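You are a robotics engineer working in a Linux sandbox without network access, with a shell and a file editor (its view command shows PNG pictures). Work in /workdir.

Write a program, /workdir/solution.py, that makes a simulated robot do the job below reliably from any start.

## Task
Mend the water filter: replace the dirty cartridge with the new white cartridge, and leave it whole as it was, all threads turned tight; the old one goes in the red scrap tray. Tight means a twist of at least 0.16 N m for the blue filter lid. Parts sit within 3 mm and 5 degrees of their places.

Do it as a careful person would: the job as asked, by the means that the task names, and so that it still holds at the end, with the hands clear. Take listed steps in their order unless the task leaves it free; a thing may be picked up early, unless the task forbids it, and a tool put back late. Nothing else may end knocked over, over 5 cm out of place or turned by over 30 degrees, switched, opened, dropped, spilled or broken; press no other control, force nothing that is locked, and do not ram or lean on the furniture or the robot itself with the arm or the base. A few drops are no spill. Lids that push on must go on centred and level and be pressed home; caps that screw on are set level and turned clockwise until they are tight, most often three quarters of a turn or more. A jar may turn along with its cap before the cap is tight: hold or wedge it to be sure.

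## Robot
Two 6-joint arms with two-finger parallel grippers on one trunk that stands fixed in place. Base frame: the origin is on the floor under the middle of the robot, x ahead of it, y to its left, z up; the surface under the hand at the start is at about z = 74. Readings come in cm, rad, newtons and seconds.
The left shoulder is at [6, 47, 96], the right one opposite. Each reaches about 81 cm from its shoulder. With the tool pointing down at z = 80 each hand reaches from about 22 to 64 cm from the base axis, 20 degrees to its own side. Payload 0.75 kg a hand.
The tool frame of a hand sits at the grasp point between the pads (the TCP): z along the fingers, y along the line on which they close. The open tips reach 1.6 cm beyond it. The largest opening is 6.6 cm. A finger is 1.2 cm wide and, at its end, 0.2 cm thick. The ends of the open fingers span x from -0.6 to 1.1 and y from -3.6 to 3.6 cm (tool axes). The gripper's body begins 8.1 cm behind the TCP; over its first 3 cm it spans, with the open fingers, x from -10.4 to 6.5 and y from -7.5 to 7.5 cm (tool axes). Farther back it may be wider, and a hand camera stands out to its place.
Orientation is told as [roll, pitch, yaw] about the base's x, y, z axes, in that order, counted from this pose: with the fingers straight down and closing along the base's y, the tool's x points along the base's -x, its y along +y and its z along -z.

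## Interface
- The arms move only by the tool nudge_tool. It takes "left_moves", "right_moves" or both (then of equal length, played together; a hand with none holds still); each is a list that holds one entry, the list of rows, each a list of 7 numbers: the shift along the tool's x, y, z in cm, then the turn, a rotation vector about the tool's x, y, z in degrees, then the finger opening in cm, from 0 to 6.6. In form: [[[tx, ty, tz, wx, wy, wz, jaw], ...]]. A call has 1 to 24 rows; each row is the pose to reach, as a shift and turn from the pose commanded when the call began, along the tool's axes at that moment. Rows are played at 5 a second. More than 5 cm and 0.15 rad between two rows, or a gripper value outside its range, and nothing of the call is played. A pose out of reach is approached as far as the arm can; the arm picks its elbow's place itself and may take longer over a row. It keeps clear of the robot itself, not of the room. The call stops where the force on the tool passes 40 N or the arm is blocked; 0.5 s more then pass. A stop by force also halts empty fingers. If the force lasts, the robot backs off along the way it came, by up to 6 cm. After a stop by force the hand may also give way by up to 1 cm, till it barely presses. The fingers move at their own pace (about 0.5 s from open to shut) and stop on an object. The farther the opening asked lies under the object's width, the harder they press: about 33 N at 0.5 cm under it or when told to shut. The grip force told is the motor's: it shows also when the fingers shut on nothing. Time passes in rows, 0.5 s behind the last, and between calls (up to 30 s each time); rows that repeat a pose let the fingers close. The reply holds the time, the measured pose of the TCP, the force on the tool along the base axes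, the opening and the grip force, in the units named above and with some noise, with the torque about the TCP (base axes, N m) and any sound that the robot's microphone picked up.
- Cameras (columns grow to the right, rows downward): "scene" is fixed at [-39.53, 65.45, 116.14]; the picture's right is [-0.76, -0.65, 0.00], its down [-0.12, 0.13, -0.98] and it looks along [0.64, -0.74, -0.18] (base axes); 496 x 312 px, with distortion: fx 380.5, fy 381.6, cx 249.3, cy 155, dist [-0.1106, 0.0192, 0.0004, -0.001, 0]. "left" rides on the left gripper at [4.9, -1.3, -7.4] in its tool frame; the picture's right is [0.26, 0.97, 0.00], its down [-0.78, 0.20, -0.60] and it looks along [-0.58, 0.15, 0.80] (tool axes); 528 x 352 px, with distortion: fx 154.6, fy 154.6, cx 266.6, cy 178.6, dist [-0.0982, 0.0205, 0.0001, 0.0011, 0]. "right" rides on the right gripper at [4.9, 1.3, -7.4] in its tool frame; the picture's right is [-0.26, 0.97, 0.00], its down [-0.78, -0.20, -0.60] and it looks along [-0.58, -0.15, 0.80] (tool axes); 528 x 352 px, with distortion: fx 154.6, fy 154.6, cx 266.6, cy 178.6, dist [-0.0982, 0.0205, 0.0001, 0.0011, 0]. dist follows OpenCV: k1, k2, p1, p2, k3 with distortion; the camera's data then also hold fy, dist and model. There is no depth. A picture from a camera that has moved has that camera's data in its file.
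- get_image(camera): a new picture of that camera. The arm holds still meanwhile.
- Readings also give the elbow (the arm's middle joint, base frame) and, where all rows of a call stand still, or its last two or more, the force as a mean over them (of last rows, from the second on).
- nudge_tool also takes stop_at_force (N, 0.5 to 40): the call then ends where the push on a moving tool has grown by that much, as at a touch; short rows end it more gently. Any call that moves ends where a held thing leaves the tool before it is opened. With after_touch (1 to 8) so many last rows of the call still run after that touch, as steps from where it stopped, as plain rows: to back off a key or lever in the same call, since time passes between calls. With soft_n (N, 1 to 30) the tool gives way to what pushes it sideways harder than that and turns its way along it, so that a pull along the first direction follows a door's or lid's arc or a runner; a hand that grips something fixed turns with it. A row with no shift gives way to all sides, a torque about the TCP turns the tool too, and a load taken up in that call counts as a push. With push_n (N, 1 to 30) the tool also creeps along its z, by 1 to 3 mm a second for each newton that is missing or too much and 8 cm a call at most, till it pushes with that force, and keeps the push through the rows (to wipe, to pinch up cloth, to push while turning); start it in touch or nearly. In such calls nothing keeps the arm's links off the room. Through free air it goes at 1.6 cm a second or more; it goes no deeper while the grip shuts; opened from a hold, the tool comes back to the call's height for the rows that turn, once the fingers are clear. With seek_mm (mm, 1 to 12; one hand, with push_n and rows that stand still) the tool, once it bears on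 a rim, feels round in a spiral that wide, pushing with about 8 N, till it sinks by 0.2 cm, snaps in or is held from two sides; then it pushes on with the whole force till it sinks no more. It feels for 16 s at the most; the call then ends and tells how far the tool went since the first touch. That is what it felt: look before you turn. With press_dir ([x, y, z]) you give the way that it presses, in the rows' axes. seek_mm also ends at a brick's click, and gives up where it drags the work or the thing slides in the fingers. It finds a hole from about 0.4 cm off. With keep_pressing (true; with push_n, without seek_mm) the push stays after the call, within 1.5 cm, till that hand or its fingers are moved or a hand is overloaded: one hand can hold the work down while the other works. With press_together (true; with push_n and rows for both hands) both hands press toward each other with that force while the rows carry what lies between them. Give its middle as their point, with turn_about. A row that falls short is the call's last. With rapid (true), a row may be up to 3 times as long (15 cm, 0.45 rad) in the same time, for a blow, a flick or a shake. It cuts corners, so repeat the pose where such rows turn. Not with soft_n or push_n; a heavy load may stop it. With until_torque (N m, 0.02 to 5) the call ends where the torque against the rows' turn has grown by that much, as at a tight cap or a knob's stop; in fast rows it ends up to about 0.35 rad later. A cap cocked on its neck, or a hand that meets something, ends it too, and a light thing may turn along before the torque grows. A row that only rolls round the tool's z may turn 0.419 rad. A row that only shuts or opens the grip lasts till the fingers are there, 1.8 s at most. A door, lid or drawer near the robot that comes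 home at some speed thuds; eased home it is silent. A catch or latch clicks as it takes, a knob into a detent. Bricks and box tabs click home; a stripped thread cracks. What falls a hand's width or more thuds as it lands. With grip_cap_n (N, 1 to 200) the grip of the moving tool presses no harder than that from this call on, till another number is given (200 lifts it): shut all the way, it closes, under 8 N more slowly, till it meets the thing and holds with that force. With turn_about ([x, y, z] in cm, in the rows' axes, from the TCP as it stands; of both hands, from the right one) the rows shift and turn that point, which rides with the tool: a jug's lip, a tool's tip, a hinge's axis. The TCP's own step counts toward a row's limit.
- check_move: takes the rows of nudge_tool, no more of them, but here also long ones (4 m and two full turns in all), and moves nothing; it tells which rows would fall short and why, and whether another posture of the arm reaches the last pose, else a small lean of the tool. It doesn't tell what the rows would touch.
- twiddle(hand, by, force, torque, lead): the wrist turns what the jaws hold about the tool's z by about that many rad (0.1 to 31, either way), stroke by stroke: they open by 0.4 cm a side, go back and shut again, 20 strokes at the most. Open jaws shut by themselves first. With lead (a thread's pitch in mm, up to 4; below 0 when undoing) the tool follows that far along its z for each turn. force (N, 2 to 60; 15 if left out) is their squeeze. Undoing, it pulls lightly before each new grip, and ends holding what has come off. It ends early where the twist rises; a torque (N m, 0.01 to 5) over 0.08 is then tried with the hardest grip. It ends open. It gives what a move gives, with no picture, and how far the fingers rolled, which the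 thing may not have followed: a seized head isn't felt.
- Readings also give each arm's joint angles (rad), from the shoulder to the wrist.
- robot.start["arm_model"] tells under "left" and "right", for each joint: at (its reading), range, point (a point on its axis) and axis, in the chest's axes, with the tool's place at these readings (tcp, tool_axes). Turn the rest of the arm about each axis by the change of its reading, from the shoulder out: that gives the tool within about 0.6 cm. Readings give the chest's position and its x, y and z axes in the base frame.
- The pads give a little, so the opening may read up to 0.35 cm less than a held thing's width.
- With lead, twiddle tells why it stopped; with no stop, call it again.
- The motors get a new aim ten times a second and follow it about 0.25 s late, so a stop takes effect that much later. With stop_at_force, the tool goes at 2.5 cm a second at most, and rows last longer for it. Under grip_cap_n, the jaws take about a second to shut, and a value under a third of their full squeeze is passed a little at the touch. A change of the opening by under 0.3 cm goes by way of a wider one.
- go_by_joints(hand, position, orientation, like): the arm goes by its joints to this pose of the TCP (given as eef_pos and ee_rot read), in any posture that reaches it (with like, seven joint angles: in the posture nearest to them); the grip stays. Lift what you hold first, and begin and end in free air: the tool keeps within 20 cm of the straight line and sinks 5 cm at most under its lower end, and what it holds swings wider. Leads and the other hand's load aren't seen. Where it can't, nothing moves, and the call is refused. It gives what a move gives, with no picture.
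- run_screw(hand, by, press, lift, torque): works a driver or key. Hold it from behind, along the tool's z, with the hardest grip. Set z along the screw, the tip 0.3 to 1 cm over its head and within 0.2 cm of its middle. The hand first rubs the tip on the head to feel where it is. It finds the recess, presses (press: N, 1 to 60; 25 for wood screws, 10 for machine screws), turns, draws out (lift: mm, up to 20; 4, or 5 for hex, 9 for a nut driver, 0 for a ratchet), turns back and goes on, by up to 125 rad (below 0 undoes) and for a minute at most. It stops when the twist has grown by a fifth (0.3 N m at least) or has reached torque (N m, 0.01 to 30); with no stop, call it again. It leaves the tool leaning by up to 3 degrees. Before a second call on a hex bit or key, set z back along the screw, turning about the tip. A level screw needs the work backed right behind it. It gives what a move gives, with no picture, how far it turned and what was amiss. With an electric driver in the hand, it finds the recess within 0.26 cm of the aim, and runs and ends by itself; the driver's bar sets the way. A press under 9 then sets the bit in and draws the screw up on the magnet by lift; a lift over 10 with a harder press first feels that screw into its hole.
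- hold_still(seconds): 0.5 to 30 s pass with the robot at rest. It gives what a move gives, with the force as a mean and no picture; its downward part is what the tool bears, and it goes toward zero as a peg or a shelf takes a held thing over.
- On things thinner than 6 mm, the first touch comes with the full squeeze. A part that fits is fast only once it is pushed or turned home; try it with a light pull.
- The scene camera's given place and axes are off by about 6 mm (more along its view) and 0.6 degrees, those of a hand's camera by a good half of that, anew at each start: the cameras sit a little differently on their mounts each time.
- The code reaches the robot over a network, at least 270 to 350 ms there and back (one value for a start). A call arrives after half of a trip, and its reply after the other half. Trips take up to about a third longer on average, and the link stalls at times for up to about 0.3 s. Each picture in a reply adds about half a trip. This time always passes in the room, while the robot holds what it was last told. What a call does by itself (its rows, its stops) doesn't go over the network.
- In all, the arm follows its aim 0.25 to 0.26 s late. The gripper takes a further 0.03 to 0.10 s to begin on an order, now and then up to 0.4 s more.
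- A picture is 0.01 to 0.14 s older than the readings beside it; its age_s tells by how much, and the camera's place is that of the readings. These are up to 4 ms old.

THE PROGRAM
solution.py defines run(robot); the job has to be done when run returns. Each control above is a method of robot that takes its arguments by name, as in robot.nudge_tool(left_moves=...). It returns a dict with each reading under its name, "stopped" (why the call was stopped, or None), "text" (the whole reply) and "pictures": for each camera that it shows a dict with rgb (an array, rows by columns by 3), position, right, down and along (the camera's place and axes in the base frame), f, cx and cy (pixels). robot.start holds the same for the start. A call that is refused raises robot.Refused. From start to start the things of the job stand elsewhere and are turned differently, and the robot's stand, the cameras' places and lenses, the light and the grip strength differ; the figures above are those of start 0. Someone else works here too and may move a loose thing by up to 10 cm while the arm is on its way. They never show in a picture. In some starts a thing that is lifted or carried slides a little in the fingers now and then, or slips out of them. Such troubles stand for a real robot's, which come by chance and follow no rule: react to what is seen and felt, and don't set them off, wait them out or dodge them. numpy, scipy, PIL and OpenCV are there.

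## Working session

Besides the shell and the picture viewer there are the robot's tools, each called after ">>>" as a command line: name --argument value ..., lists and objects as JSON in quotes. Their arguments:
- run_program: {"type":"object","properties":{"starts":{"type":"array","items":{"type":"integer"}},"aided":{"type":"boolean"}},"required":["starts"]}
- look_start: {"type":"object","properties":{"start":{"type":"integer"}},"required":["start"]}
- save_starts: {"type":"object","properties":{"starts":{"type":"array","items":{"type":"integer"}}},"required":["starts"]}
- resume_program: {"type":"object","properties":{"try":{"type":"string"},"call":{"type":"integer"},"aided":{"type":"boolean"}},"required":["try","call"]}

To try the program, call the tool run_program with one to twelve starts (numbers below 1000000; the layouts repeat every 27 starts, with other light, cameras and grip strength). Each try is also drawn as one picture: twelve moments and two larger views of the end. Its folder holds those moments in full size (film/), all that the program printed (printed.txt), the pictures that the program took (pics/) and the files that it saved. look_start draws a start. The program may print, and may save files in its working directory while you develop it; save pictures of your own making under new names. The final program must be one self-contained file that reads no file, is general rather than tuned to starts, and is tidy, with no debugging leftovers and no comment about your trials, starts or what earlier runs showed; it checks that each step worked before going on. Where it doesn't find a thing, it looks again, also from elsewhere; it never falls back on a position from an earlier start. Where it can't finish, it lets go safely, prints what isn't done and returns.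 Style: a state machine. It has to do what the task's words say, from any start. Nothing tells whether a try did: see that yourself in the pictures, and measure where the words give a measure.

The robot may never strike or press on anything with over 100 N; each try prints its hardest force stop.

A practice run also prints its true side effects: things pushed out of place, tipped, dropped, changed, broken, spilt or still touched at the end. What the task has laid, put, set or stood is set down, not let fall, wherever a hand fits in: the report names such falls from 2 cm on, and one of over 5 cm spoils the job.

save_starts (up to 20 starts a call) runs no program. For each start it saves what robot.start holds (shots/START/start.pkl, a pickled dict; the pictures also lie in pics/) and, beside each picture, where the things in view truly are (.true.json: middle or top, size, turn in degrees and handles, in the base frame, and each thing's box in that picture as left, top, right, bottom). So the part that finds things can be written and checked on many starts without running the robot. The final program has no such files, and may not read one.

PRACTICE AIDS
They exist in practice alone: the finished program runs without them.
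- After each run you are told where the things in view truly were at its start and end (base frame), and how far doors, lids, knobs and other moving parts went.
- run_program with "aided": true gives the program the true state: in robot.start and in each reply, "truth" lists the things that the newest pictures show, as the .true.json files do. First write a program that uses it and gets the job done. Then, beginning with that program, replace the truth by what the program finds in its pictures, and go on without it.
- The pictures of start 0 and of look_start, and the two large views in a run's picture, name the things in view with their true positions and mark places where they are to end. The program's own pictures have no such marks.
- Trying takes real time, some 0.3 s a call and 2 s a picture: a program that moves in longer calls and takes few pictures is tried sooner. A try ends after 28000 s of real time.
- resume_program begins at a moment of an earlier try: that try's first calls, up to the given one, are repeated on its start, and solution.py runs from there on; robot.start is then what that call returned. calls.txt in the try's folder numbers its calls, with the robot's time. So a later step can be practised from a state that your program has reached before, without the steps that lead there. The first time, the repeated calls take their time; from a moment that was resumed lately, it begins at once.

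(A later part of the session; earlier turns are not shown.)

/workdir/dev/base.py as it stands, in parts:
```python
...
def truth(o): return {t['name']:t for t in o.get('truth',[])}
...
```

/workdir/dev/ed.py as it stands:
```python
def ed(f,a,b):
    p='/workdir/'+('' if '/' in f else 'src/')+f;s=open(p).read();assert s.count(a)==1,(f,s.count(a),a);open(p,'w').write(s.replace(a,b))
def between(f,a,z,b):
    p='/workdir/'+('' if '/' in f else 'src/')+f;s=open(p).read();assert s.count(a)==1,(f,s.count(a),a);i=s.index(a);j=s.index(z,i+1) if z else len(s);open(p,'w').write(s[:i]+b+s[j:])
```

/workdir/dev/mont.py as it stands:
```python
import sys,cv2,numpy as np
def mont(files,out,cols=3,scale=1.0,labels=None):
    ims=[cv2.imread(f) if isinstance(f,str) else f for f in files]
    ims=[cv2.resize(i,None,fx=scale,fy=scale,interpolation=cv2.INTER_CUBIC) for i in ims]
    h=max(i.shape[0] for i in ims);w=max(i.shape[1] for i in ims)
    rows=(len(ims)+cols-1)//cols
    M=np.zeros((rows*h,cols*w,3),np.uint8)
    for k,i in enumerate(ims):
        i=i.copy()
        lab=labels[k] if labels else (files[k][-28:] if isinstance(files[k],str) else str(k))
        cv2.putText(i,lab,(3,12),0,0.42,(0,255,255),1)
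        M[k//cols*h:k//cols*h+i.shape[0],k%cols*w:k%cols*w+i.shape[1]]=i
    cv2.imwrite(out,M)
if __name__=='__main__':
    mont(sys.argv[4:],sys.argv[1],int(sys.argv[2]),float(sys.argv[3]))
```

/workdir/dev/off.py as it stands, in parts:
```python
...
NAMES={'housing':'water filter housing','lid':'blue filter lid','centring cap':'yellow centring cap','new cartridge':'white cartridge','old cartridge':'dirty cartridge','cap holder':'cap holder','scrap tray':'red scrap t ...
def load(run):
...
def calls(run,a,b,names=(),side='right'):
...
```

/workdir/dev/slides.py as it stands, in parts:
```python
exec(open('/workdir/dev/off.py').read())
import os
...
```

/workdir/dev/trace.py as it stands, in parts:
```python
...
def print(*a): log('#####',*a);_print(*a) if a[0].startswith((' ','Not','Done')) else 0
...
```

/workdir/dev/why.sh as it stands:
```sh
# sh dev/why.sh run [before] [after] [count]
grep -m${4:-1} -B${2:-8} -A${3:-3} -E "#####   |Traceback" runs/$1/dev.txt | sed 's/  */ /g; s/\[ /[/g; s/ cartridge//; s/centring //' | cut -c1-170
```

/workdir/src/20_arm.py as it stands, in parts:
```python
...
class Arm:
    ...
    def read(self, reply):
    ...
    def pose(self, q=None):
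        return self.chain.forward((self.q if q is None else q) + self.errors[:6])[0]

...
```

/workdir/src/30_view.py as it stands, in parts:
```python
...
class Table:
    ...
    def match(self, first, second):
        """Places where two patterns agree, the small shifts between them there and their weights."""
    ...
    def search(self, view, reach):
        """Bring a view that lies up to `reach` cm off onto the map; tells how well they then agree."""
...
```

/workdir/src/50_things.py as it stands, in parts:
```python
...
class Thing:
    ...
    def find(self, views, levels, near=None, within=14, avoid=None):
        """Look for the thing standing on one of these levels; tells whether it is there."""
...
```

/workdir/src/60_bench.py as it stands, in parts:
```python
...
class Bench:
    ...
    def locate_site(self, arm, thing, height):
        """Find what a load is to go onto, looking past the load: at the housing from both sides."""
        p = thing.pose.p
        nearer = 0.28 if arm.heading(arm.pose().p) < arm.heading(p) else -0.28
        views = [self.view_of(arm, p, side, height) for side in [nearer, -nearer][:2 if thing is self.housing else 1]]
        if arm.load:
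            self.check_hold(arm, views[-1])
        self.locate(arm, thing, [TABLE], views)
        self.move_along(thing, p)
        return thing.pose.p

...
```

View /workdir/view/a.png

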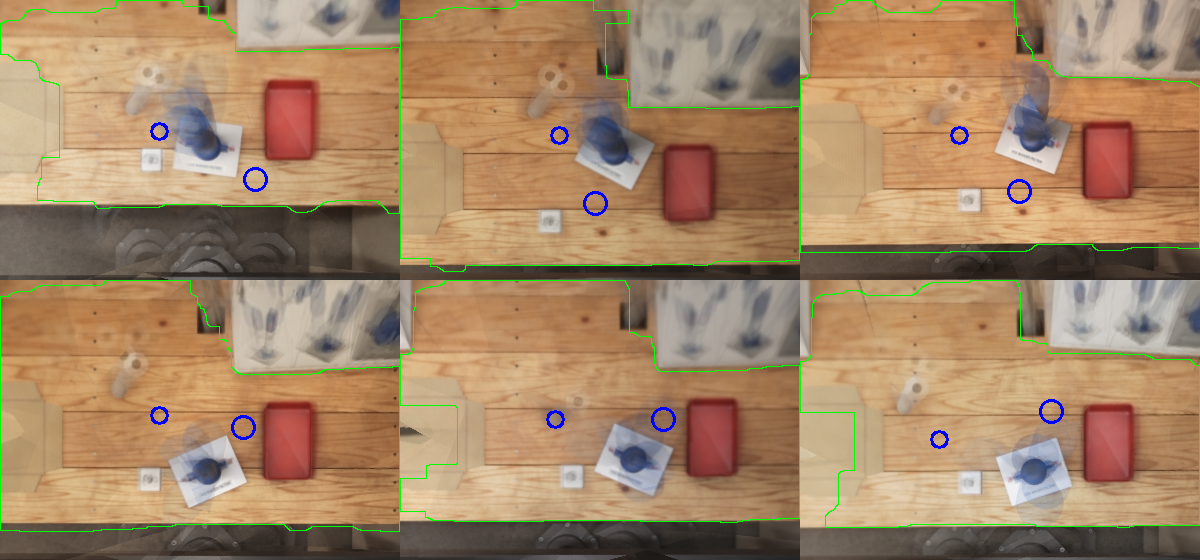

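>>> run_program --starts '[34,36,37,38,39,40,41,42,43,44]' --aided true

```text
start 34: the program ran to its end; ended at 725 s after 432 calls; force stops 0; side effects: none; picture: runs/015_start34/film.png
truly, at the start (base frame, cm): water filter housing middle [48.3, -12.0, 80.5], turned -98.0 degrees; white cartridge middle [58.2, 6.7, 80.1], turned -96.0 degrees; blue filter lid middle [48.3, -12.0, 89.7], turned -98.0 degrees; dirty cartridge middle [48.3, -12.0, 83.7], turned -98.0 degrees; scrap tray top [54.0, -32.0, 74.4], turned -90.0 degrees; cap holder middle [45.0, 2.0, 75.1], turned -90.0 degrees; brown pizza box lid flap middle [55.5, 26.2, 74.1], turned to 0.0 degrees (shut 90.0, open 0.0); brown pizza box right lid wing middle [44.2, 37.7, 74.1], turned to 0.0 degrees (shut 90.0, open 0.0)
truly, at the end (base frame, cm): water filter housing middle [47.4, -11.1, 80.5], turned -102.0 degrees; white cartridge middle [47.3, -11.0, 83.7], turned -131.0 degrees; blue filter lid middle [47.4, -11.1, 89.7], turned -39.0 degrees; dirty cartridge middle [54.1, -32.2, 80.5], turned -120.0 degrees; scrap tray top [54.0, -32.0, 74.4], turned -90.0 degrees; red scrap tray middle [54.0, -32.0, 75.5], turned -90.0 degrees; brown pizza box lid middle [55.5, 38.0, 74.1], turned to 0.0 degrees (shut 90.0, open 0.0); brown pizza box lid flap middle [55.5, 26.2, 74.1], turned to 0.0 degrees (shut 90.0, open 0.0)
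truly, parts that move: brown pizza box lid flap turns from 90 (shut) to 0 (open) degrees: 0 at the start, 0 to 0 on the way, 0 at the end; brown pizza box right lid wing turns from 90 (shut) to 0 (open) degrees: 0 at the start, 0 to 0 on the way, 0 at the end; brown pizza box lid turns from 90 (shut) to 0 (open) degrees: 0 at the start, 0 to 0 on the way, 0 at the end; brown pizza box left lid wing turns from 90 (shut) to 0 (open) degrees: 0 at the start, 0 to 0 on the way, 0 at the end; brown pizza box right back ear turns from 90 (shut) to 0 (open) degrees: 0 at the start, 0 to 0 on the way, 0 at the end; brown pizza box back wall turns from 90 (shut) to 0 (open) degrees: -0 at the start, -0 to -0 on the way, -0 at the end; brown pizza box right side turns from 90 (shut) to 0 (open) degrees: 0 at the start, 0 to 0 on the way, 0 at the end

start 36: the program ran to its end; ended at 605 s after 346 calls; force stops 0; side effects: none; picture: runs/015_start36/film.png
truly, at the start (base frame, cm): water filter housing middle [37.7, -18.8, 80.5], turned -72.0 degrees; white cartridge middle [54.2, 13.6, 80.1], turned -83.0 degrees; blue filter lid middle [37.7, -18.8, 89.7], turned -72.0 degrees; dirty cartridge middle [37.7, -18.8, 83.7], turned -72.0 degrees; scrap tray top [44.0, -37.0, 74.4], turned -90.0 degrees; cap holder middle [35.0, -3.0, 75.1], turned -90.0 degrees; brown pizza box lid flap middle [45.5, 21.2, 74.1], turned to 0.0 degrees (shut 90.0, open 0.0); brown pizza box right lid wing middle [34.2, 32.7, 74.1], turned to 0.0 degrees (shut 90.0, open 0.0); red scrap tray middle [44.0, -37.0, 75.5], turned -90.0 degrees; brown pizza box lid middle [45.5, 33.1, 74.1], turned to 0.0 degrees (shut 90.0, open 0.0)
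truly, at the end (base frame, cm): water filter housing middle [37.8, -18.7, 80.5], turned -72.0 degrees; white cartridge middle [37.7, -18.7, 83.7], turned -94.0 degrees; yellow centring cap middle [37.7, -18.6, 90.1], turned -77.0 degrees; blue filter lid middle [37.8, -18.7, 89.7], turned -72.0 degrees; dirty cartridge middle [43.9, -36.8, 80.5], turned -99.0 degrees; scrap tray top [44.0, -37.0, 74.4], turned -90.0 degrees; red scrap tray middle [44.0, -37.0, 75.5], turned -90.0 degrees; brown pizza box right lid wing middle [34.2, 32.7, 74.1], turned to 0.0 degrees (shut 90.0, open 0.0); brown pizza box right back ear middle [33.2, 45.4, 74.1], turned to 0.0 degrees (shut 90.0, open 0.0); brown pizza box lid middle [45.5, 33.1, 74.1], turned to 0.0 degrees (shut 90.0, open 0.0); brown pizza box back wall middle [45.5, 45.4, 74.1], turned to -0.0 degrees (shut 90.0, open 0.0); brown pizza box lid flap middle [45.5, 21.2, 74.1], turned to 0.0 degrees (shut 90.0, open 0.0); brown pizza box left lid wing middle [56.8, 32.7, 74.1], turned to 0.0 degrees (shut 90.0, open 0.0)
truly, parts that move: brown pizza box lid flap turns from 90 (shut) to 0 (open) degrees: 0 at the start, 0 to 0 on the way, 0 at the end; brown pizza box right lid wing turns from 90 (shut) to 0 (open) degrees: 0 at the start, 0 to 0 on the way, 0 at the end; brown pizza box lid turns from 90 (shut) to 0 (open) degrees: 0 at the start, 0 to 0 on the way, 0 at the end; brown pizza box left lid wing turns from 90 (shut) to 0 (open) degrees: 0 at the start, 0 to 0 on the way, 0 at the end; brown pizza box back wall turns from 90 (shut) to 0 (open) degrees: -0 at the start, -0 to -0 on the way, -0 at the end; brown pizza box right back ear turns from 90 (shut) to 0 (open) degrees: 0 at the start, 0 to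 0 on the way, 0 at the end; brown pizza box left back ear turns from 90 (shut) to 0 (open) degrees: 0 at the start, 0 to 0 on the way, 0 at the end; brown pizza box left side turns from 90 (shut) to 0 (open) degrees: 0 at the start, 0 to 0 on the way, 0 at the end

start 37: the program ran to its end; ended at 649 s after 373 calls; force stops 0; side effects: none; picture: runs/015_start37/film.png
truly, at the start (base frame, cm): water filter housing middle [49.7, -13.4, 80.5], turned -88.0 degrees; white cartridge middle [41.1, 8.9, 80.1], turned -174.0 degrees; blue filter lid middle [49.7, -13.4, 89.7], turned -88.0 degrees; dirty cartridge middle [49.7, -13.4, 83.7], turned -88.0 degrees; scrap tray top [44.0, -32.0, 74.4], turned -90.0 degrees; cap holder middle [35.0, 2.0, 75.1], turned -90.0 degrees; brown pizza box lid flap middle [45.5, 26.2, 74.1], turned to 0.0 degrees (shut 90.0, open 0.0); red scrap tray middle [44.0, -32.0, 75.5], turned -90.0 degrees; brown pizza box right lid wing middle [34.2, 37.7, 74.1], turned to 0.0 degrees (shut 90.0, open 0.0); brown pizza box lid middle [45.5, 38.0, 74.1], turned to 0.0 degrees (shut 90.0, open 0.0)
truly, at the end (base frame, cm): water filter housing middle [50.2, -12.7, 80.5], turned -89.0 degrees; white cartridge middle [50.1, -12.7, 83.7], turned 165.0 degrees; blue filter lid middle [50.2, -12.7, 89.7], turned -105.0 degrees; dirty cartridge middle [45.3, -32.1, 80.5], turned -107.0 degrees; scrap tray top [44.0, -32.0, 74.4], turned -90.0 degrees; brown pizza box right lid wing middle [34.2, 37.7, 74.1], turned to 0.0 degrees (shut 90.0, open 0.0); red scrap tray middle [44.0, -32.0, 75.5], turned -90.0 degrees; brown pizza box lid middle [45.5, 38.0, 74.1], turned to 0.0 degrees (shut 90.0, open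 0.0); brown pizza box right back ear middle [33.2, 50.4, 74.1], turned to 0.0 degrees (shut 90.0, open 0.0); brown pizza box back wall middle [45.5, 50.3, 74.1], turned to -0.0 degrees (shut 90.0, open 0.0); brown pizza box lid flap middle [45.5, 26.2, 74.1], turned to 0.0 degrees (shut 90.0, open 0.0); brown pizza box left lid wing middle [56.8, 37.7, 74.1], turned to 0.0 degrees (shut 90.0, open 0.0); brown pizza box left back ear middle [57.8, 50.4, 74.1], turned to 0.0 degrees (shut 90.0, open 0.0); brown pizza box middle [45.5, 63.2, 74.1], turned 180.0 degrees
truly, parts that move: brown pizza box lid flap turns from 90 (shut) to 0 (open) degrees: 0 at the start, 0 to 0 on the way, 0 at the end; brown pizza box right lid wing turns from 90 (shut) to 0 (open) degrees: 0 at the start, 0 to 0 on the way, 0 at the end; brown pizza box lid turns from 90 (shut) to 0 (open) degrees: 0 at the start, 0 to 0 on the way, 0 at the end; brown pizza box left lid wing turns from 90 (shut) to 0 (open) degrees: 0 at the start, 0 to 0 on the way, 0 at the end; brown pizza box back wall turns from 90 (shut) to 0 (open) degrees: -0 at the start, -0 to -0 on the way, -0 at the end; brown pizza box left back ear turns from 90 (shut) to 0 (open) degrees: 0 at the start, 0 to 0 on the way, 0 at the end; brown pizza box right back ear turns from 90 (shut) to 0 (open) degrees: 0 at the start, 0 to 0 on the way, 0 at the end; brown pizza box right side turns from 90 (shut) to 0 (open) degrees: 0 at the start, 0 to 0 on the way, 0 at the end

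start 38: the program ran to its end; ended at 561 s after 316 calls; force stops 0; side effects: none; picture: runs/015_start38/film.png
truly, at the start (base frame, cm): water filter housing middle [42.9, -9.7, 80.5], turned -81.0 degrees; white cartridge middle [47.8, 4.6, 80.1], turned -99.0 degrees; blue filter lid middle [42.9, -9.7, 89.7], turned -81.0 degrees; dirty cartridge middle [42.9, -9.7, 83.7], turned -81.0 degrees; scrap tray top [39.0, -32.0, 74.4], turned -90.0 degrees; cap holder middle [30.0, 2.0, 75.1], turned -90.0 degrees; red scrap tray middle [39.0, -32.0, 75.5], turned -90.0 degrees; leaflet middle [62.9, -39.1, 87.3], turned -89.0 degrees; brown pizza box lid flap middle [40.5, 26.2, 74.1], turned to 0.0 degrees (shut 90.0, open 0.0); brown pizza box right lid wing middle [29.2, 37.7, 74.1], turned to 0.0 degrees (shut 90.0, open 0.0)
truly, at the end (base frame, cm): water filter housing middle [43.0, -9.6, 80.5], turned -81.0 degrees; white cartridge middle [43.0, -9.6, 83.7], turned -105.0 degrees; blue filter lid middle [43.0, -9.6, 89.7], turned -97.0 degrees; dirty cartridge middle [42.4, -32.2, 80.5], turned -104.0 degrees; scrap tray top [39.0, -32.0, 74.4], turned -90.0 degrees; red scrap tray middle [39.0, -32.0, 75.5], turned -90.0 degrees; brown pizza box right lid wing middle [29.2, 37.7, 74.1], turned to 0.0 degrees (shut 90.0, open 0.0); brown pizza box lid middle [40.5, 38.0, 74.1], turned to 0.0 degrees (shut 90.0, open 0.0); brown pizza box lid flap middle [40.5, 26.2, 74.1], turned to 0.0 degrees (shut 90.0, open 0.0); brown pizza box back wall middle [40.5, 50.3, 74.1], turned to -0.0 degrees (shut 90.0, open 0.0); leaflet middle [62.9, -39.1, 87.3], turned -89.0 degrees; brown pizza box left lid wing middle [51.8,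 37.7, 74.1], turned to 0.0 degrees (shut 90.0, open 0.0); brown pizza box left back ear middle [52.8, 50.4, 74.1], turned to 0.0 degrees (shut 90.0, open 0.0); brown pizza box right side middle [28.2, 63.2, 74.1], turned to 0.0 degrees (shut 90.0, open 0.0); brown pizza box middle [40.5, 63.2, 74.1], turned 180.0 degrees; brown pizza box left side middle [52.8, 63.2, 74.1], turned to 0.0 degrees (shut 90.0, open 0.0)
truly, parts that move: brown pizza box lid flap turns from 90 (shut) to 0 (open) degrees: 0 at the start, 0 to 0 on the way, 0 at the end; brown pizza box right lid wing turns from 90 (shut) to 0 (open) degrees: 0 at the start, 0 to 0 on the way, 0 at the end; brown pizza box lid turns from 90 (shut) to 0 (open) degrees: 0 at the start, 0 to 0 on the way, 0 at the end; brown pizza box left lid wing turns from 90 (shut) to 0 (open) degrees: 0 at the start, 0 to 0 on the way, 0 at the end; brown pizza box back wall turns from 90 (shut) to 0 (open) degrees: -0 at the start, -0 to -0 on the way, -0 at the end; brown pizza box left back ear turns from 90 (shut) to 0 (open) degrees: 0 at the start, 0 to 0 on the way, 0 at the end; brown pizza box right side turns from 90 (shut) to 0 (open) degrees: 0 at the start, 0 to 0 on the way, 0 at the end; brown pizza box left side turns from 90 (shut) to 0 (open) degrees: 0 at the start, 0 to 0 on the way, 0 at the end

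start 39: the program ran to its end; ended at 586 s after 323 calls; force stops 0; side effects: none; picture: runs/015_start39/film.png
truly, at the start (base frame, cm): water filter housing middle [48.2, -15.7, 80.5], turned -83.0 degrees; white cartridge middle [39.4, 10.1, 80.1], turned -40.0 degrees; blue filter lid middle [48.2, -15.7, 89.7], turned -83.0 degrees; dirty cartridge middle [48.2, -15.7, 83.7], turned -83.0 degrees; scrap tray top [39.0, -37.0, 74.4], turned -90.0 degrees; cap holder middle [30.0, -3.0, 75.1], turned -90.0 degrees; brown pizza box lid flap middle [40.5, 21.2, 74.1], turned to 0.0 degrees (shut 90.0, open 0.0); brown pizza box right lid wing middle [29.2, 32.7, 74.1], turned to 0.0 degrees (shut 90.0, open 0.0); red scrap tray middle [39.0, -37.0, 75.5], turned -90.0 degrees; brown pizza box lid middle [40.5, 33.0, 74.1], turned to 0.0 degrees (shut 90.0, open 0.0)
truly, at the end (base frame, cm): water filter housing middle [48.2, -15.7, 80.5], turned -84.0 degrees; white cartridge middle [48.1, -15.7, 83.7], turned -64.0 degrees; blue filter lid middle [48.2, -15.7, 89.7], turned -99.0 degrees; dirty cartridge middle [40.4, -37.0, 80.5], turned -104.0 degrees; scrap tray top [39.0, -37.0, 74.4], turned -90.0 degrees; red scrap tray middle [39.0, -37.0, 75.5], turned -90.0 degrees; brown pizza box right lid wing middle [29.2, 32.7, 74.1], turned to 0.0 degrees (shut 90.0, open 0.0); brown pizza box lid middle [40.5, 33.0, 74.1], turned to 0.0 degrees (shut 90.0, open 0.0); brown pizza box right back ear middle [28.2, 45.4, 74.1], turned to 0.0 degrees (shut 90.0, open 0.0); brown pizza box back wall middle [40.5, 45.3, 74.1], turned to -0.0 degrees (shut 90.0, open 0.0); brown pizza box lid flap middle [40.5, 21.2, 74.1], turned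 to 0.0 degrees (shut 90.0, open 0.0); brown pizza box left lid wing middle [51.8, 32.7, 74.1], turned to 0.0 degrees (shut 90.0, open 0.0); brown pizza box left back ear middle [52.8, 45.4, 74.1], turned to 0.0 degrees (shut 90.0, open 0.0); brown pizza box right side middle [28.2, 58.2, 74.1], turned to 0.0 degrees (shut 90.0, open 0.0); brown pizza box middle [40.5, 58.2, 74.1], turned 180.0 degrees; brown pizza box left side middle [52.8, 58.2, 74.1], turned to 0.0 degrees (shut 90.0, open 0.0)
truly, parts that move: brown pizza box lid flap turns from 90 (shut) to 0 (open) degrees: 0 at the start, 0 to 0 on the way, 0 at the end; brown pizza box right lid wing turns from 90 (shut) to 0 (open) degrees: 0 at the start, 0 to 0 on the way, 0 at the end; brown pizza box lid turns from 90 (shut) to 0 (open) degrees: 0 at the start, 0 to 0 on the way, 0 at the end; brown pizza box left lid wing turns from 90 (shut) to 0 (open) degrees: 0 at the start, 0 to 0 on the way, 0 at the end; brown pizza box back wall turns from 90 (shut) to 0 (open) degrees: -0 at the start, -0 to -0 on the way, -0 at the end; brown pizza box right back ear turns from 90 (shut) to 0 (open) degrees: 0 at the start, 0 to 0 on the way, 0 at the end; brown pizza box left back ear turns from 90 (shut) to 0 (open) degrees: 0 at the start, 0 to 0 on the way, 0 at the end; brown pizza box right side turns from 90 (shut) to 0 (open) degrees: 0 at the start, 0 to 0 on the way, 0 at the end

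start 40: the program ran to its end; ended at 616 s after 362 calls; force stops 0; side effects: none; picture: runs/015_start40/film.png
truly, at the start (base frame, cm): water filter housing middle [46.1, -11.8, 80.5], turned -106.0 degrees; white cartridge middle [54.4, 4.6, 80.1], turned 105.0 degrees; blue filter lid middle [46.1, -11.8, 89.7], turned -106.0 degrees; dirty cartridge middle [46.1, -11.8, 83.7], turned -106.0 degrees; scrap tray top [44.0, -32.0, 74.4], turned -90.0 degrees; cap holder middle [35.0, 2.0, 75.1], turned -90.0 degrees; red scrap tray middle [44.0, -32.0, 75.5], turned -90.0 degrees; leaflet middle [70.7, -39.4, 87.3], turned -94.0 degrees; brown pizza box lid flap middle [45.5, 26.2, 74.1], turned to 0.0 degrees (shut 90.0, open 0.0)
truly, at the end (base frame, cm): water filter housing middle [46.0, -11.9, 80.5], turned -106.0 degrees; white cartridge middle [45.9, -11.8, 83.7], turned 63.0 degrees; blue filter lid middle [46.0, -11.9, 89.7], turned -106.0 degrees; dirty cartridge middle [45.5, -32.0, 80.5], turned -126.0 degrees; scrap tray top [44.0, -32.0, 74.4], turned -90.0 degrees; brown pizza box right lid wing middle [34.2, 37.7, 74.1], turned to 0.0 degrees (shut 90.0, open 0.0); red scrap tray middle [44.0, -32.0, 75.5], turned -90.0 degrees; brown pizza box right back ear middle [33.2, 50.4, 74.1], turned to 0.0 degrees (shut 90.0, open 0.0); brown pizza box lid middle [45.5, 38.0, 74.1], turned to 0.0 degrees (shut 90.0, open 0.0); brown pizza box lid flap middle [45.5, 26.2, 74.1], turned to 0.0 degrees (shut 90.0, open 0.0); brown pizza box back wall middle [45.5, 50.3, 74.1], turned to -0.0 degrees (shut 90.0, open 0.0); brown pizza box left lid wing middle [56.8, 37.7, 74.1], turned to 0.0 degrees (shut 90.0, open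 0.0); brown pizza box right side middle [33.2, 63.2, 74.1], turned to 0.0 degrees (shut 90.0, open 0.0); brown pizza box left back ear middle [57.8, 50.4, 74.1], turned to 0.0 degrees (shut 90.0, open 0.0); brown pizza box middle [45.5, 63.2, 74.1], turned 180.0 degrees; leaflet middle [70.7, -39.4, 87.3], turned -94.0 degrees
truly, parts that move: brown pizza box lid flap turns from 90 (shut) to 0 (open) degrees: 0 at the start, 0 to 0 on the way, 0 at the end; brown pizza box right lid wing turns from 90 (shut) to 0 (open) degrees: 0 at the start, 0 to 0 on the way, 0 at the end; brown pizza box lid turns from 90 (shut) to 0 (open) degrees: 0 at the start, 0 to 0 on the way, 0 at the end; brown pizza box left lid wing turns from 90 (shut) to 0 (open) degrees: 0 at the start, 0 to 0 on the way, 0 at the end; brown pizza box back wall turns from 90 (shut) to 0 (open) degrees: -0 at the start, -0 to -0 on the way, -0 at the end; brown pizza box left back ear turns from 90 (shut) to 0 (open) degrees: 0 at the start, 0 to 0 on the way, 0 at the end; brown pizza box right back ear turns from 90 (shut) to 0 (open) degrees: 0 at the start, 0 to 0 on the way, 0 at the end; brown pizza box right side turns from 90 (shut) to 0 (open) degrees: 0 at the start, 0 to 0 on the way, 0 at the end

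start 41: the program ran to its end; ended at 532 s after 329 calls; force stops 0; side effects: wf lid on the floor; picture: runs/015_start41/film.png
truly, at the start (base frame, cm): water filter housing middle [52.6, -13.4, 80.5], turned -121.0 degrees; white cartridge middle [57.2, 8.4, 80.1], turned -115.0 degrees; blue filter lid middle [52.6, -13.4, 89.7], turned -121.0 degrees; dirty cartridge middle [52.6, -13.4, 83.7], turned -121.0 degrees; scrap tray top [49.0, -32.0, 74.4], turned -90.0 degrees; cap holder middle [40.0, 2.0, 75.1], turned -90.0 degrees; brown pizza box lid flap middle [50.5, 26.2, 74.1], turned to 0.0 degrees (shut 90.0, open 0.0)
truly, at the end (base frame, cm): water filter housing middle [49.0, -16.0, 80.5], turned -121.0 degrees; white cartridge middle [49.0, -15.9, 83.7], turned -152.0 degrees; yellow centring cap middle [49.0, -15.9, 90.1], turned -129.0 degrees; blue filter lid middle [63.8, 78.2, 3.0], turned -148.0 degrees; dirty cartridge middle [48.9, -32.4, 80.5], turned -139.0 degrees; scrap tray top [48.9, -32.3, 74.4], turned -90.0 degrees; brown pizza box right lid wing middle [39.2, 37.7, 74.1], turned to 0.0 degrees (shut 90.0, open 0.0); brown pizza box right back ear middle [38.2, 50.4, 74.1], turned to 0.0 degrees (shut 90.0, open 0.0); red scrap tray middle [48.9, -32.3, 75.5], turned -90.0 degrees; brown pizza box lid middle [50.5, 38.0, 74.1], turned to 0.0 degrees (shut 90.0, open 0.0); brown pizza box lid flap middle [50.5, 26.2, 74.1], turned to 0.0 degrees (shut 90.0, open 0.0); brown pizza box back wall middle [50.5, 50.3, 74.1], turned to -0.0 degrees (shut 90.0, open 0.0); brown pizza box right side middle [38.2, 63.2, 74.1], turned to 0.0 degrees (shut 90.0, open 0.0); brown pizza box left lid wing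 middle [61.8, 37.7, 74.1], turned to 0.0 degrees (shut 90.0, open 0.0); brown pizza box middle [50.5, 63.2, 74.1], turned 180.0 degrees; brown pizza box left back ear middle [62.8, 50.4, 74.1], turned to 0.0 degrees (shut 90.0, open 0.0)
truly, parts that move: brown pizza box lid flap turns from 90 (shut) to 0 (open) degrees: 0 at the start, 0 to 0 on the way, 0 at the end; brown pizza box right lid wing turns from 90 (shut) to 0 (open) degrees: 0 at the start, 0 to 0 on the way, 0 at the end; brown pizza box lid turns from 90 (shut) to 0 (open) degrees: 0 at the start, 0 to 0 on the way, 0 at the end; brown pizza box left lid wing turns from 90 (shut) to 0 (open) degrees: 0 at the start, 0 to 0 on the way, 0 at the end; brown pizza box back wall turns from 90 (shut) to 0 (open) degrees: -0 at the start, -0 to -0 on the way, -0 at the end; brown pizza box right back ear turns from 90 (shut) to 0 (open) degrees: 0 at the start, 0 to 0 on the way, 0 at the end; brown pizza box left back ear turns from 90 (shut) to 0 (open) degrees: 0 at the start, 0 to 0 on the way, 0 at the end; brown pizza box right side turns from 90 (shut) to 0 (open) degrees: 0 at the start, 0 to 0 on the way, 0 at the end
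  the lid slipped out of the hand
  the lid slipped out of the hand
  the lid is not to be seen
  the lid is not to be seen
Not done: the step set_lid and those after it.

start 42: the program ran to its end; ended at 479 s after 288 calls; force stops 0; side effects: none; picture: runs/015_start42/film.png
truly, at the start (base frame, cm): water filter housing middle [38.4, -12.1, 80.5], turned -74.0 degrees; white cartridge middle [51.0, 1.6, 80.1], turned -14.0 degrees; blue filter lid middle [38.4, -12.1, 89.7], turned -74.0 degrees; dirty cartridge middle [38.4, -12.1, 83.7], turned -74.0 degrees; scrap tray top [44.0, -32.0, 74.4], turned -90.0 degrees; cap holder middle [35.0, 2.0, 75.1], turned -90.0 degrees; red scrap tray middle [44.0, -32.0, 75.5], turned -90.0 degrees; brown pizza box lid flap middle [45.5, 26.2, 74.1], turned to 0.0 degrees (shut 90.0, open 0.0); leaflet middle [71.9, -39.7, 87.3], turned -89.0 degrees
truly, at the end (base frame, cm): water filter housing middle [38.5, -12.1, 80.5], turned -74.0 degrees; white cartridge middle [38.5, -12.0, 83.7], turned -14.0 degrees; yellow centring cap middle [38.4, -12.0, 90.1], turned -116.0 degrees; blue filter lid middle [40.6, 22.4, 77.1], turned -115.0 degrees; dirty cartridge middle [45.3, -32.0, 80.5], turned -100.0 degrees; scrap tray top [44.0, -32.0, 74.4], turned -90.0 degrees; brown pizza box right lid wing middle [34.2, 37.7, 74.1], turned to 0.0 degrees (shut 90.0, open 0.0); red scrap tray middle [44.0, -32.0, 75.5], turned -90.0 degrees; brown pizza box lid middle [45.5, 38.0, 74.1], turned to -0.0 degrees (shut 90.0, open 0.0); brown pizza box lid flap middle [45.5, 26.2, 74.1], turned to -0.0 degrees (shut 90.0, open 0.0); brown pizza box left lid wing middle [56.8, 37.7, 74.1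], turned to 0.0 degrees (shut 90.0, open 0.0); leaflet middle [71.9, -39.7, 87.3], turned -89.0 degrees
truly, parts that move: brown pizza box lid flap turns from 90 (shut) to 0 (open) degrees: 0 at the start, 0 to 0 on the way, -0 at the end; brown pizza box right lid wing turns from 90 (shut) to 0 (open) degrees: 0 at the start, 0 to 0 on the way, 0 at the end; brown pizza box lid turns from 90 (shut) to 0 (open) degrees: 0 at the start, 0 to 0 on the way, -0 at the end; brown pizza box left lid wing turns from 90 (shut) to 0 (open) degrees: 0 at the start, 0 to 0 on the way, 0 at the end; brown pizza box back wall turns from 90 (shut) to 0 (open) degrees: -0 at the start, -0 to -0 on the way, -0 at the end; brown pizza box left back ear turns from 90 (shut) to 0 (open) degrees: 0 at the start, 0 to 0 on the way, 0 at the end; brown pizza box right back ear turns from 90 (shut) to 0 (open) degrees: 0 at the start, 0 to 0 on the way, 0 at the end; brown pizza box right side turns from 90 (shut) to 0 (open) degrees: 0 at the start, 0 to 0 on the way, 0 at the end
  the centring cap slipped out of the hand
  the lid slipped out of the hand
  the lid is not to be seen
  the lid is not to be seen
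  the lid is not to be seen
Not done: the step set_lid and those after it.

start 43: the program ran to its end; ended at 568 s after 316 calls; force stops 0; side effects: none; picture: runs/015_start43/film.png
truly, at the start (base frame, cm): water filter housing middle [43.7, -10.7, 80.5], turned -92.0 degrees; white cartridge middle [49.2, 5.2, 80.1], turned 168.0 degrees; blue filter lid middle [43.7, -10.7, 89.7], turned -92.0 degrees; dirty cartridge middle [43.7, -10.7, 83.7], turned -92.0 degrees; scrap tray top [45.3, -27.7, 74.4], turned 92.0 degrees; cap holder middle [30.0, -3.0, 75.1], turned -90.0 degrees; brown pizza box lid flap middle [40.5, 21.2, 74.1], turned to 0.0 degrees (shut 90.0, open 0.0); red scrap tray middle [45.3, -27.7, 75.5], turned 92.0 degrees; brown pizza box right lid wing middle [29.2, 32.7, 74.1], turned to 0.0 degrees (shut 90.0, open 0.0); brown pizza box lid middle [40.5, 33.0, 74.1], turned to 0.0 degrees (shut 90.0, open 0.0)
truly, at the end (base frame, cm): water filter housing middle [43.8, -10.6, 80.5], turned -92.0 degrees; white cartridge middle [43.7, -10.6, 83.7], turned 142.0 degrees; blue filter lid middle [43.8, -10.6, 89.7], turned -93.0 degrees; dirty cartridge middle [46.7, -27.7, 80.5], turned -110.0 degrees; scrap tray top [45.3, -27.7, 74.4], turned 92.0 degrees; brown pizza box right lid wing middle [29.2, 32.7, 74.1], turned to 0.0 degrees (shut 90.0, open 0.0); brown pizza box lid middle [40.5, 33.0, 74.1], turned to 0.0 degrees (shut 90.0, open 0.0); brown pizza box back wall middle [40.5, 45.3, 74.1], turned to -0.0 degrees (shut 90.0, open 0.0); red scrap tray middle [45.3, -27.7, 75.5], turned 92.0 degrees; brown pizza box lid flap middle [40.5, 21.2, 74.1], turned to 0.0 degrees (shut 90.0, open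 0.0); brown pizza box left lid wing middle [51.8, 32.7, 74.1], turned to 0.0 degrees (shut 90.0, open 0.0); brown pizza box middle [40.5, 58.2, 74.1], turned 180.0 degrees; brown pizza box left side middle [52.8, 58.2, 74.1], turned to 0.0 degrees (shut 90.0, open 0.0); leaflet middle [69.9, -45.1, 87.3], turned -98.0 degrees
truly, parts that move: brown pizza box lid flap turns from 90 (shut) to 0 (open) degrees: 0 at the start, 0 to 0 on the way, 0 at the end; brown pizza box right lid wing turns from 90 (shut) to 0 (open) degrees: 0 at the start, 0 to 0 on the way, 0 at the end; brown pizza box lid turns from 90 (shut) to 0 (open) degrees: 0 at the start, 0 to 0 on the way, 0 at the end; brown pizza box left lid wing turns from 90 (shut) to 0 (open) degrees: 0 at the start, 0 to 0 on the way, 0 at the end; brown pizza box back wall turns from 90 (shut) to 0 (open) degrees: -0 at the start, -0 to -0 on the way, -0 at the end; brown pizza box right back ear turns from 90 (shut) to 0 (open) degrees: 0 at the start, 0 to 0 on the way, 0 at the end; brown pizza box left back ear turns from 90 (shut) to 0 (open) degrees: 0 at the start, 0 to 0 on the way, 0 at the end; brown pizza box right side turns from 90 (shut) to 0 (open) degrees: 0 at the start, 0 to 0 on the way, 0 at the end

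start 44: the program ran to its end; ended at 583 s after 357 calls; force stops 1, the hardest at 40 N; side effects: none; picture: runs/015_start44/film.png
truly, at the start (base frame, cm): water filter housing middle [48.1, -15.0, 80.5], turned -104.0 degrees; white cartridge middle [56.4, 16.0, 80.1], turned 140.0 degrees; blue filter lid middle [48.1, -15.0, 89.7], turned -104.0 degrees; dirty cartridge middle [48.1, -15.0, 83.7], turned -104.0 degrees; scrap tray top [44.0, -32.0, 74.4], turned -90.0 degrees; cap holder middle [35.0, 2.0, 75.1], turned -90.0 degrees; brown pizza box lid flap middle [45.5, 26.2, 74.1], turned to 0.0 degrees (shut 90.0, open 0.0); red scrap tray middle [44.0, -32.0, 75.5], turned -90.0 degrees; brown pizza box right lid wing middle [34.2, 37.7, 74.1], turned to 0.0 degrees (shut 90.0, open 0.0); brown pizza box lid middle [45.5, 38.1, 74.1], turned to 0.0 degrees (shut 90.0, open 0.0)
truly, at the end (base frame, cm): water filter housing middle [48.2, -14.2, 80.5], turned -108.0 degrees; white cartridge middle [48.2, -14.2, 83.7], turned 98.0 degrees; yellow centring cap middle [48.2, -14.2, 90.1], turned -103.0 degrees; blue filter lid middle [48.2, -14.2, 89.7], turned -108.0 degrees; dirty cartridge middle [43.7, -32.0, 80.5], turned -117.0 degrees; scrap tray top [44.0, -32.0, 74.4], turned -90.0 degrees; brown pizza box right lid wing middle [34.2, 37.7, 74.1], turned to 0.0 degrees (shut 90.0, open 0.0); red scrap tray middle [44.0, -32.0, 75.5], turned -90.0 degrees; brown pizza box lid middle [45.5, 38.1, 74.1], turned to 0.0 degrees (shut 90.0, open 0.0); brown pizza box right back ear middle [33.2, 50.4, 74.1], turned to 0.0 degrees (shut 90.0, open 0.0); brown pizza box lid flap middle [45.5, 26.2, 74.1], turned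 to 0.0 degrees (shut 90.0, open 0.0); brown pizza box back wall middle [45.5, 50.4, 74.1], turned to -0.0 degrees (shut 90.0, open 0.0); brown pizza box left lid wing middle [56.8, 37.7, 74.1], turned to 0.0 degrees (shut 90.0, open 0.0); brown pizza box right side middle [33.2, 63.2, 74.1], turned to 0.0 degrees (shut 90.0, open 0.0); brown pizza box left back ear middle [57.8, 50.4, 74.1], turned to 0.0 degrees (shut 90.0, open 0.0); brown pizza box middle [45.5, 63.2, 74.1], turned -180.0 degrees
truly, parts that move: brown pizza box lid flap turns from 90 (shut) to 0 (open) degrees: 0 at the start, 0 to 0 on the way, 0 at the end; brown pizza box right lid wing turns from 90 (shut) to 0 (open) degrees: 0 at the start, 0 to 0 on the way, 0 at the end; brown pizza box lid turns from 90 (shut) to 0 (open) degrees: 0 at the start, 0 to 0 on the way, 0 at the end; brown pizza box left lid wing turns from 90 (shut) to 0 (open) degrees: 0 at the start, 0 to 0 on the way, 0 at the end; brown pizza box back wall turns from 90 (shut) to 0 (open) degrees: -0 at the start, -0 to -0 on the way, -0 at the end; brown pizza box left back ear turns from 90 (shut) to 0 (open) degrees: 0 at the start, 0 to 0 on the way, 0 at the end; brown pizza box right back ear turns from 90 (shut) to 0 (open) degrees: 0 at the start, 0 to 0 on the way, 0 at the end; brown pizza box right side turns from 90 (shut) to 0 (open) degrees: 0 at the start, 0 to 0 on the way, 0 at the end
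```

```bash
cd /workdir; for s in 34 37 38; do echo == $s; grep -E "roll|TEXT" runs/015_start$s/dev.txt | tail -8 | sed 's/  */ /g; s/ r \[[^]]*\]//; s/(right hand).*//' | cut -c1-130; done; python3 dev/slides.py runs/015* | sed 's/  */ /g'; grep -B2 -A2 "force on" runs/015_start44/dev.txt | sed 's/  */ /g' | cut -c1-250
```

```text
== 34
[358] roll 180 y-102 l1.3 Fz14 Tz0.05 j1.10 lid[46.7, -12.4, 90.1] y78.0 t0 hou[46.7, -12.4, 80.5] y-101.0 t0
[366] roll 180 y-101 l0.9 Fz4 Tz0.03 j1.10 lid[46.7, -12.4, 90.0] y-101.0 t0 hou[46.7, -12.4, 80.5] y-101.0 t0
[376] roll 180 y-100 l0.6 Fz14 Tz0.08 j1.10 lid[46.2, -12.1, 89.8] y80.0 t0 hou[46.2, -12.1, 80.5] y-103.0 t0
[385] TEXT ['stopped in row 17 
[385] roll 180 y-36 l0.9 Fz4 Tz-0.33 j1.10 lid[46.2, -12.1, 89.7] y-36.0 t0 hou[46.2, -12.1, 80.5] y-103.0 t0
[386] roll 5 y-38 l1.4 Fz11 Tz0.33 j1.10 lid[46.2, -12.1, 89.7] y-37.0 t0 hou[46.2, -12.1, 80.5] y-103.0 t0
[387] roll 3 y-40 l1.4 Fz13 Tz0.38 j1.10 lid[46.2, -12.1, 89.7] y-40.0 t0 hou[46.2, -12.1, 80.5] y-103.0 t0
[388] roll -2 y-40 l1.5 Fz14 Tz-0.07 j1.10 lid[46.2, -12.1, 89.7] y-40.0 t0 hou[46.2, -12.1, 80.5] y-103.0 t0
== 37
[323] roll 180 y-86 l1.0 Fz11 Tz0.09 j1.12 lid[48.5, -14.4, 89.9] y94.0 t0 hou[48.5, -14.4, 80.5] y-88.0 t0
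[331] roll 180 y-86 l0.9 Fz9 Tz0.23 j1.10 lid[48.5, -14.3, 89.7] y-87.0 t0 hou[48.5, -14.3, 80.5] y-88.0 t0
[332] roll 5 y-91 l1.0 Fz15 Tz0.25 j1.10 lid[48.5, -14.3, 89.7] y-92.0 t0 hou[48.5, -14.3, 80.5] y-88.0 t0
[333] roll 5 y-96 l1.1 Fz14 Tz0.30 j1.10 lid[48.5, -14.3, 89.7] y-96.0 t0 hou[48.5, -14.3, 80.5] y-88.0 t0
[334] roll 3 y-99 l1.0 Fz5 Tz0.32 j1.10 lid[48.5, -14.3, 89.7] y-99.0 t0 hou[48.5, -14.3, 80.5] y-88.0 t0
[335] roll 3 y-102 l1.2 Fz8 Tz0.32 j1.12 lid[48.5, -14.3, 89.7] y-101.0 t0 hou[48.5, -14.3, 80.5] y-88.0 t0
[336] roll 3 y-105 l1.3 Fz20 Tz0.44 j1.12 lid[48.6, -14.3, 89.7] y-104.0 t0 hou[48.5, -14.3, 80.5] y-88.0 t0
[337] roll -2 y-105 l1.3 Fz17 Tz-0.05 j1.12 lid[48.6, -14.3, 89.7] y-104.0 t0 hou[48.6, -14.3, 80.5] y-88.0 t0
== 38
[303] roll 180 y-78 l1.6 Fz6 Tz0.20 j1.09 lid[43.0, -9.6, 89.7] y-78.0 t0 hou[43.0, -9.6, 80.5] y-81.0 t0
[304] roll 5 y-83 l1.7 Fz15 Tz0.22 j1.09 lid[43.0, -9.6, 89.7] y-83.0 t0 hou[43.0, -9.6, 80.5] y-81.0 t0
[305] roll 5 y-87 l1.7 Fz8 Tz0.28 j1.09 lid[43.0, -9.6, 89.7] y-87.0 t0 hou[43.0, -9.6, 80.5] y-81.0 t0
[306] roll 3 y-90 l1.8 Fz18 Tz0.36 j1.09 lid[43.0, -9.6, 89.7] y-90.0 t0 hou[43.0, -9.6, 80.5] y-81.0 t0
[307] roll 3 y-93 l1.7 Fz8 Tz0.36 j1.09 lid[43.0, -9.6, 89.7] y-93.0 t0 hou[43.0, -9.6, 80.5] y-81.0 t0
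[308] roll 3 y-96 l1.8 Fz16 Tz0.36 j1.09 lid[43.0, -9.6, 89.7] y-96.0 t0 hou[43.0, -9.6, 80.5] y-81.0 t0
[309] roll 3 y-99 l1.8 Fz10 Tz0.56 j1.09 lid[43.0, -9.6, 89.7] y-97.0 t0 hou[43.0, -9.6, 80.5] y-81.0 t0
[310] roll -2 y-99 l1.8 Fz16 Tz0.31 j1.09 lid[43.0, -9.6, 89.7] y-97.0 t0 hou[43.0, -9.6, 80.5] y-81.0 t0
015_start34 grip 32
 [111] lid slid [ 0.36 0.46 -0.63] tilt 0->1 t+14s move [ -6.94 -11.82 -0.27] Fz1.0 j1.1
 [291] lid slid [ 0.21 -0.22 -0.64] tilt 1->3 t+13s move [ 4.74 -6.53 -1.75] Fz3.4 j1.1
015_start36 grip 22
 [90] lid slid [ 1.35 0.6 -0.73] tilt 0->1 t+13s move [15.1 -4.33 0.25] Fz-5.3 j1.12
015_start37 grip 22
015_start38 grip 33
015_start39 grip 33
015_start40 grip 27
 [170] new cartridge slid at first [ 0.09 0. -1.55] tilt 1 move [0.05 0.08 2.15] []
015_start41 grip 27
 [267] centring cap slid [ 0.05 -0.06 -0.34] tilt 1->0 t+8s move [ 10.17 -17.03 0.73] Fz-1.3 j1.25
 [290] lid slid [-0.82 -0.58 -2.75] tilt 1->1 t+3s move [0.25 0.3 1.35] Fz-2.1 j0.0
 [302] lid slid [-25.16 63.96 -88.68] tilt 0->127 t+6s move [-0.06 -0.06 17.18] Fz2.1 j0.0
 MOVED lid [302-303] [11.3 54.5 8.9]->[48. 68.3 3. ] y-148.0
 MOVED lid [303-304] [48. 68.3 3. ]->[61.1 76.5 3. ] y-148.0
 MOVED lid [304-306] [61.1 76.5 3. ]->[63.8 78.2 3. ] y-148.0
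015_start42 grip 24
 [99] lid slid [-0.12 0. -0.37] tilt 1->1 t+19s move [ 0.32 0.3 -16.83] Fz2.3 j1.1
 [212] centring cap slid [ 0.04 0.23 -16.98] tilt 2->0 t+4s move [ 0.17 -0.11 14.37] Fz-4.0 j0.0
 [251] lid slid [-0.13 0.09 -1.39] tilt 0->3 t+4s move [-0.2 -0.09 17.5 ] Fz-4.1 j1.1
 [254] lid slid [ -8.44 15.71 -17.42] tilt 2->86 t+10s move [-3.08 12.68 -1.09] Fz3.1 j0.0
 MOVED lid [254-255] [26.9 12. 77.6]->[40.6 22.4 77.1] y-115.0
015_start43 grip 33
015_start44 grip 33
 [115] centring cap slid [-0. -0.16 -0.43] tilt 0->1 t+6s move [-13.36 15.88 0.43] Fz-3.2 j1.23
[282] TEXT ['head pan, tilt: [-0.002, 0.887]']
[282] lower n3 gap 0.65 r [ 48.5 -15.05 94.42] y79 l1.5 Fz11 Tz0.03 j1.11 lid[48.8, -15.1, 90.8] y-102.0 t1
[283] TEXT ['head pan, tilt: [-0.002, 0.887]', 'stops so far: 1, the hardest at 40 N', 'stopped in row 2 (right hand): the force on the tool passed its limit at 40 N (the readings are from after the stop); the commanded pose is now the measured one']
[284] TEXT ['head pan, tilt: [-0.002, 0.887]', 'stops so far: 1, the hardest at 40 N']
[285] TEXT ['head pan, tilt: [-0.002, 0.887]', 'stops so far: 1, the hardest at 40 N']
```

```bash
cd /workdir
cat > /tmp/a.py <<'EOF'
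exec(open('/workdir/dev/off.py').read())
calls('015_start44',279,285,['lid'])
for s in 34,36,37,38,39,40,43,44:
    run=f'015_start{s}';L,J,V=load(run);out=[]
    import re
    lines=open(f'/workdir/runs/{run}/dev.txt').read().split('\n')
    for n,l in enumerate(lines):
        m=re.match(r'\[(\d+)\] find housing \[(.*?)\]',l)
        if not m: continue
        i=int(m[1]);p=np.array(m[2].split(),float)
        if not V[i].load: continue
        j=max(k for k in V if not isinstance(k,str) and k<i)
        nx=next(x for x in lines[n:] if 'measure' in x);ref=np.array(re.search(r'err \[(.*?)\]',nx)[1].split(),float)[:2]
        tr=np.array(V[i].truth[NAMES['housing']]['centre'])[:2]+ref
        r=[V[i].load.name[:3],p[:2]-tr]
        for k in j,i: r.append(J.housing.pose.p[:2]-p[:2] if J.housing.find([V[k]],[74.],p) else None)
        print(s,*r)
EOF
python3 /tmp/a.py | sed 's/  */ /g; s/array//'
```

```text
279 nudge 429.3 {} (1, ([-0.05, 0.1 , 0.03, -0.39, 0.09, 0.14, 0. ])) [ 48.29 -15.21 95.35] y78 l1.0 F[-10.7, -8.6, -3.0] T0.02 j1.08 [([48.7, -15.2, 91.7], -102.0, 1)]
280 nudge 430.5 {} (2, ([ 0.09, 0.03, 0.87, -0.18, 0.3 , -0.49, 0. ])) [ 48.33 -15.15 94.98] y79 l1.0 F[2.9, 2.6, 2.8] T-0.04 j1.08 [([48.7, -15.1, 91.3], -102.0, 1)]
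281 nudge 431.7 {} (2, ([ 0.07, -0.03, 0.5 , -0.07, 0.11, 0.15, 0. ])) [ 48.34 -15.17 94.54] y79 l1.0 F[-0.7, -0.8, 4.9] T-0.02 j1.08 [([48.7, -15.1, 90.9], -102.0, 1)]
282 nudge 432.9 {} (2, ([ 0.05, -0.02, 0.52, -0.04, 0.08, 0.41, 0. ])) [ 48.5 -15.05 94.42] y79 l1.5 F[1.6, 1.2, 11.3] T0.03 j1.11 [([48.8, -15.1, 90.8], -102.0, 1)]
283 nudge 434.0 {} (4, ([-0.02, -0.01, -0.8 , 0. , 0. , 0. , 1.73])) [ 48.39 -15.1 94.23] y78 l1.1 F[-3.3, -2.1, -1.3] T-0.01 j2.04 [([48.5, -15.2, 90.6], -102.0, 0)]
284 nudge 435.6 {} (4, ([-0.14, -0.12, -3.37, -0.46, 0.55, 0.14, 1.73])) [ 48.38 -15.13 97.9 ] y79 l1.1 F[-10.0, -6.8, -3.9] T0.00 j1.74 [([48.5, -15.2, 90.6], -102.0, 0)]
285 nudge 437.8 {} (3, ([0. , 0. , 0. , 0. , 0. , 0. , 6.6])) [ 48.39 -15.14 98.08] y79 l1.1 F[-2.9, -2.3, -1.2] T0.04 j6.60 [([48.5, -15.2, 90.6], -102.0, 0)]Traceback (most recent call last):
  File "/tmp/a.py", line 11, in <module>
    if not V[i].load: continue
           ~^^^
KeyError: 29
```

```bash
cd /workdir && sed -i "s/if not V\[i\].load: continue/if i not in V or not V[i].load: continue/; /^calls/d" /tmp/a.py && python3 /tmp/a.py | sed 's/  */ /g; s/array//'; grep -h "check_hold" runs/015_start4[0124]/dev.txt | sed 's/  */ /g; s/ cartridge//; s/centring //; s/check_hold//; s/\] *\([a-z]*\) \[[^]]*\] y[-0-9]*/] \1/; s/ y[-0-9.]* / /' | cut -c1-130 | grep -E ","
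```

```text
34 new [-0.02 0.1 ] [0.02 0. ] [-0.03 -0.01]
34 lid [0.08 0.1 ] [-0. -0.] [0.01 0.01]
36 new [0.17 0.01] [-0.08 -0.06] [ 0.03 -0.03]
36 lid [0.25 0.11] [-0.02 -0. ] [0.03 0.01]
37 new [ 0.12 -0.02] [ 0.04 -0.04] [-0.02 0.1 ]
37 lid [0.11 0.04] [ 0.03 -0.05] [-0.02 0.06]
38 new [ 0. -0.03] [0.07 0.04] [-0.02 -0.05]
38 lid [0.12 0.08] [ 0.02 -0.02] [-0.01 0.01]
39 new [ 0.04 -0.06] [-0.04 -0.03] [0. 0.01]
39 lid [0.09 0.03] [ 0.02 -0.02] [-0.01 0.02]
40 new [ 0.02 -0.01] [0.01 0.02] [-0.01 -0.01]
40 lid [0.08 0.03] [-0. -0.01] [0. 0.01]
43 new [0.12 0.16] [-0.08 -0.03] [ 0.01 -0. ]
43 lid [0.14 0. ] [ 0.03 -0.01] [-0.02 0.01]
44 new [0.05 0.02] [0.02 0.04] [-0.03 -0.03]
[172] new t0.9 | err [0.5 0.11 0.14] t1 hold [-0.25 -0.13 12.84] l26.5 [0.56, 0.64, 0.92]
[115] cap t0.1 | err [0.25 0.29 0.03] t0 hold [-0.15 -0.01 2.08] l6.2 [0.75, 0.54, 0.19, 0.18, 0.71, 0.56]
[268] lid t0.6 | err [-0.38 0.21 -0.06] t0 hold [-0.15 -0.15 7.56] l1.1 [0.8, 0.77, 0.77, 0.76, 0.79, 0.72]Traceback (most recent call last):
  File "/tmp/a.py", line 12, in <module>
    nx=next(x for x in lines[n:] if 'measure' in x);ref=np.array(re.search(r'err \[(.*?)\]',nx)[1].split(),float)[:2]
                                                                 ~~~~~~~~~~~~~~~~~~~~~~~~~~~~~~^^^
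TypeError: 'NoneType' object is not subscriptable
```

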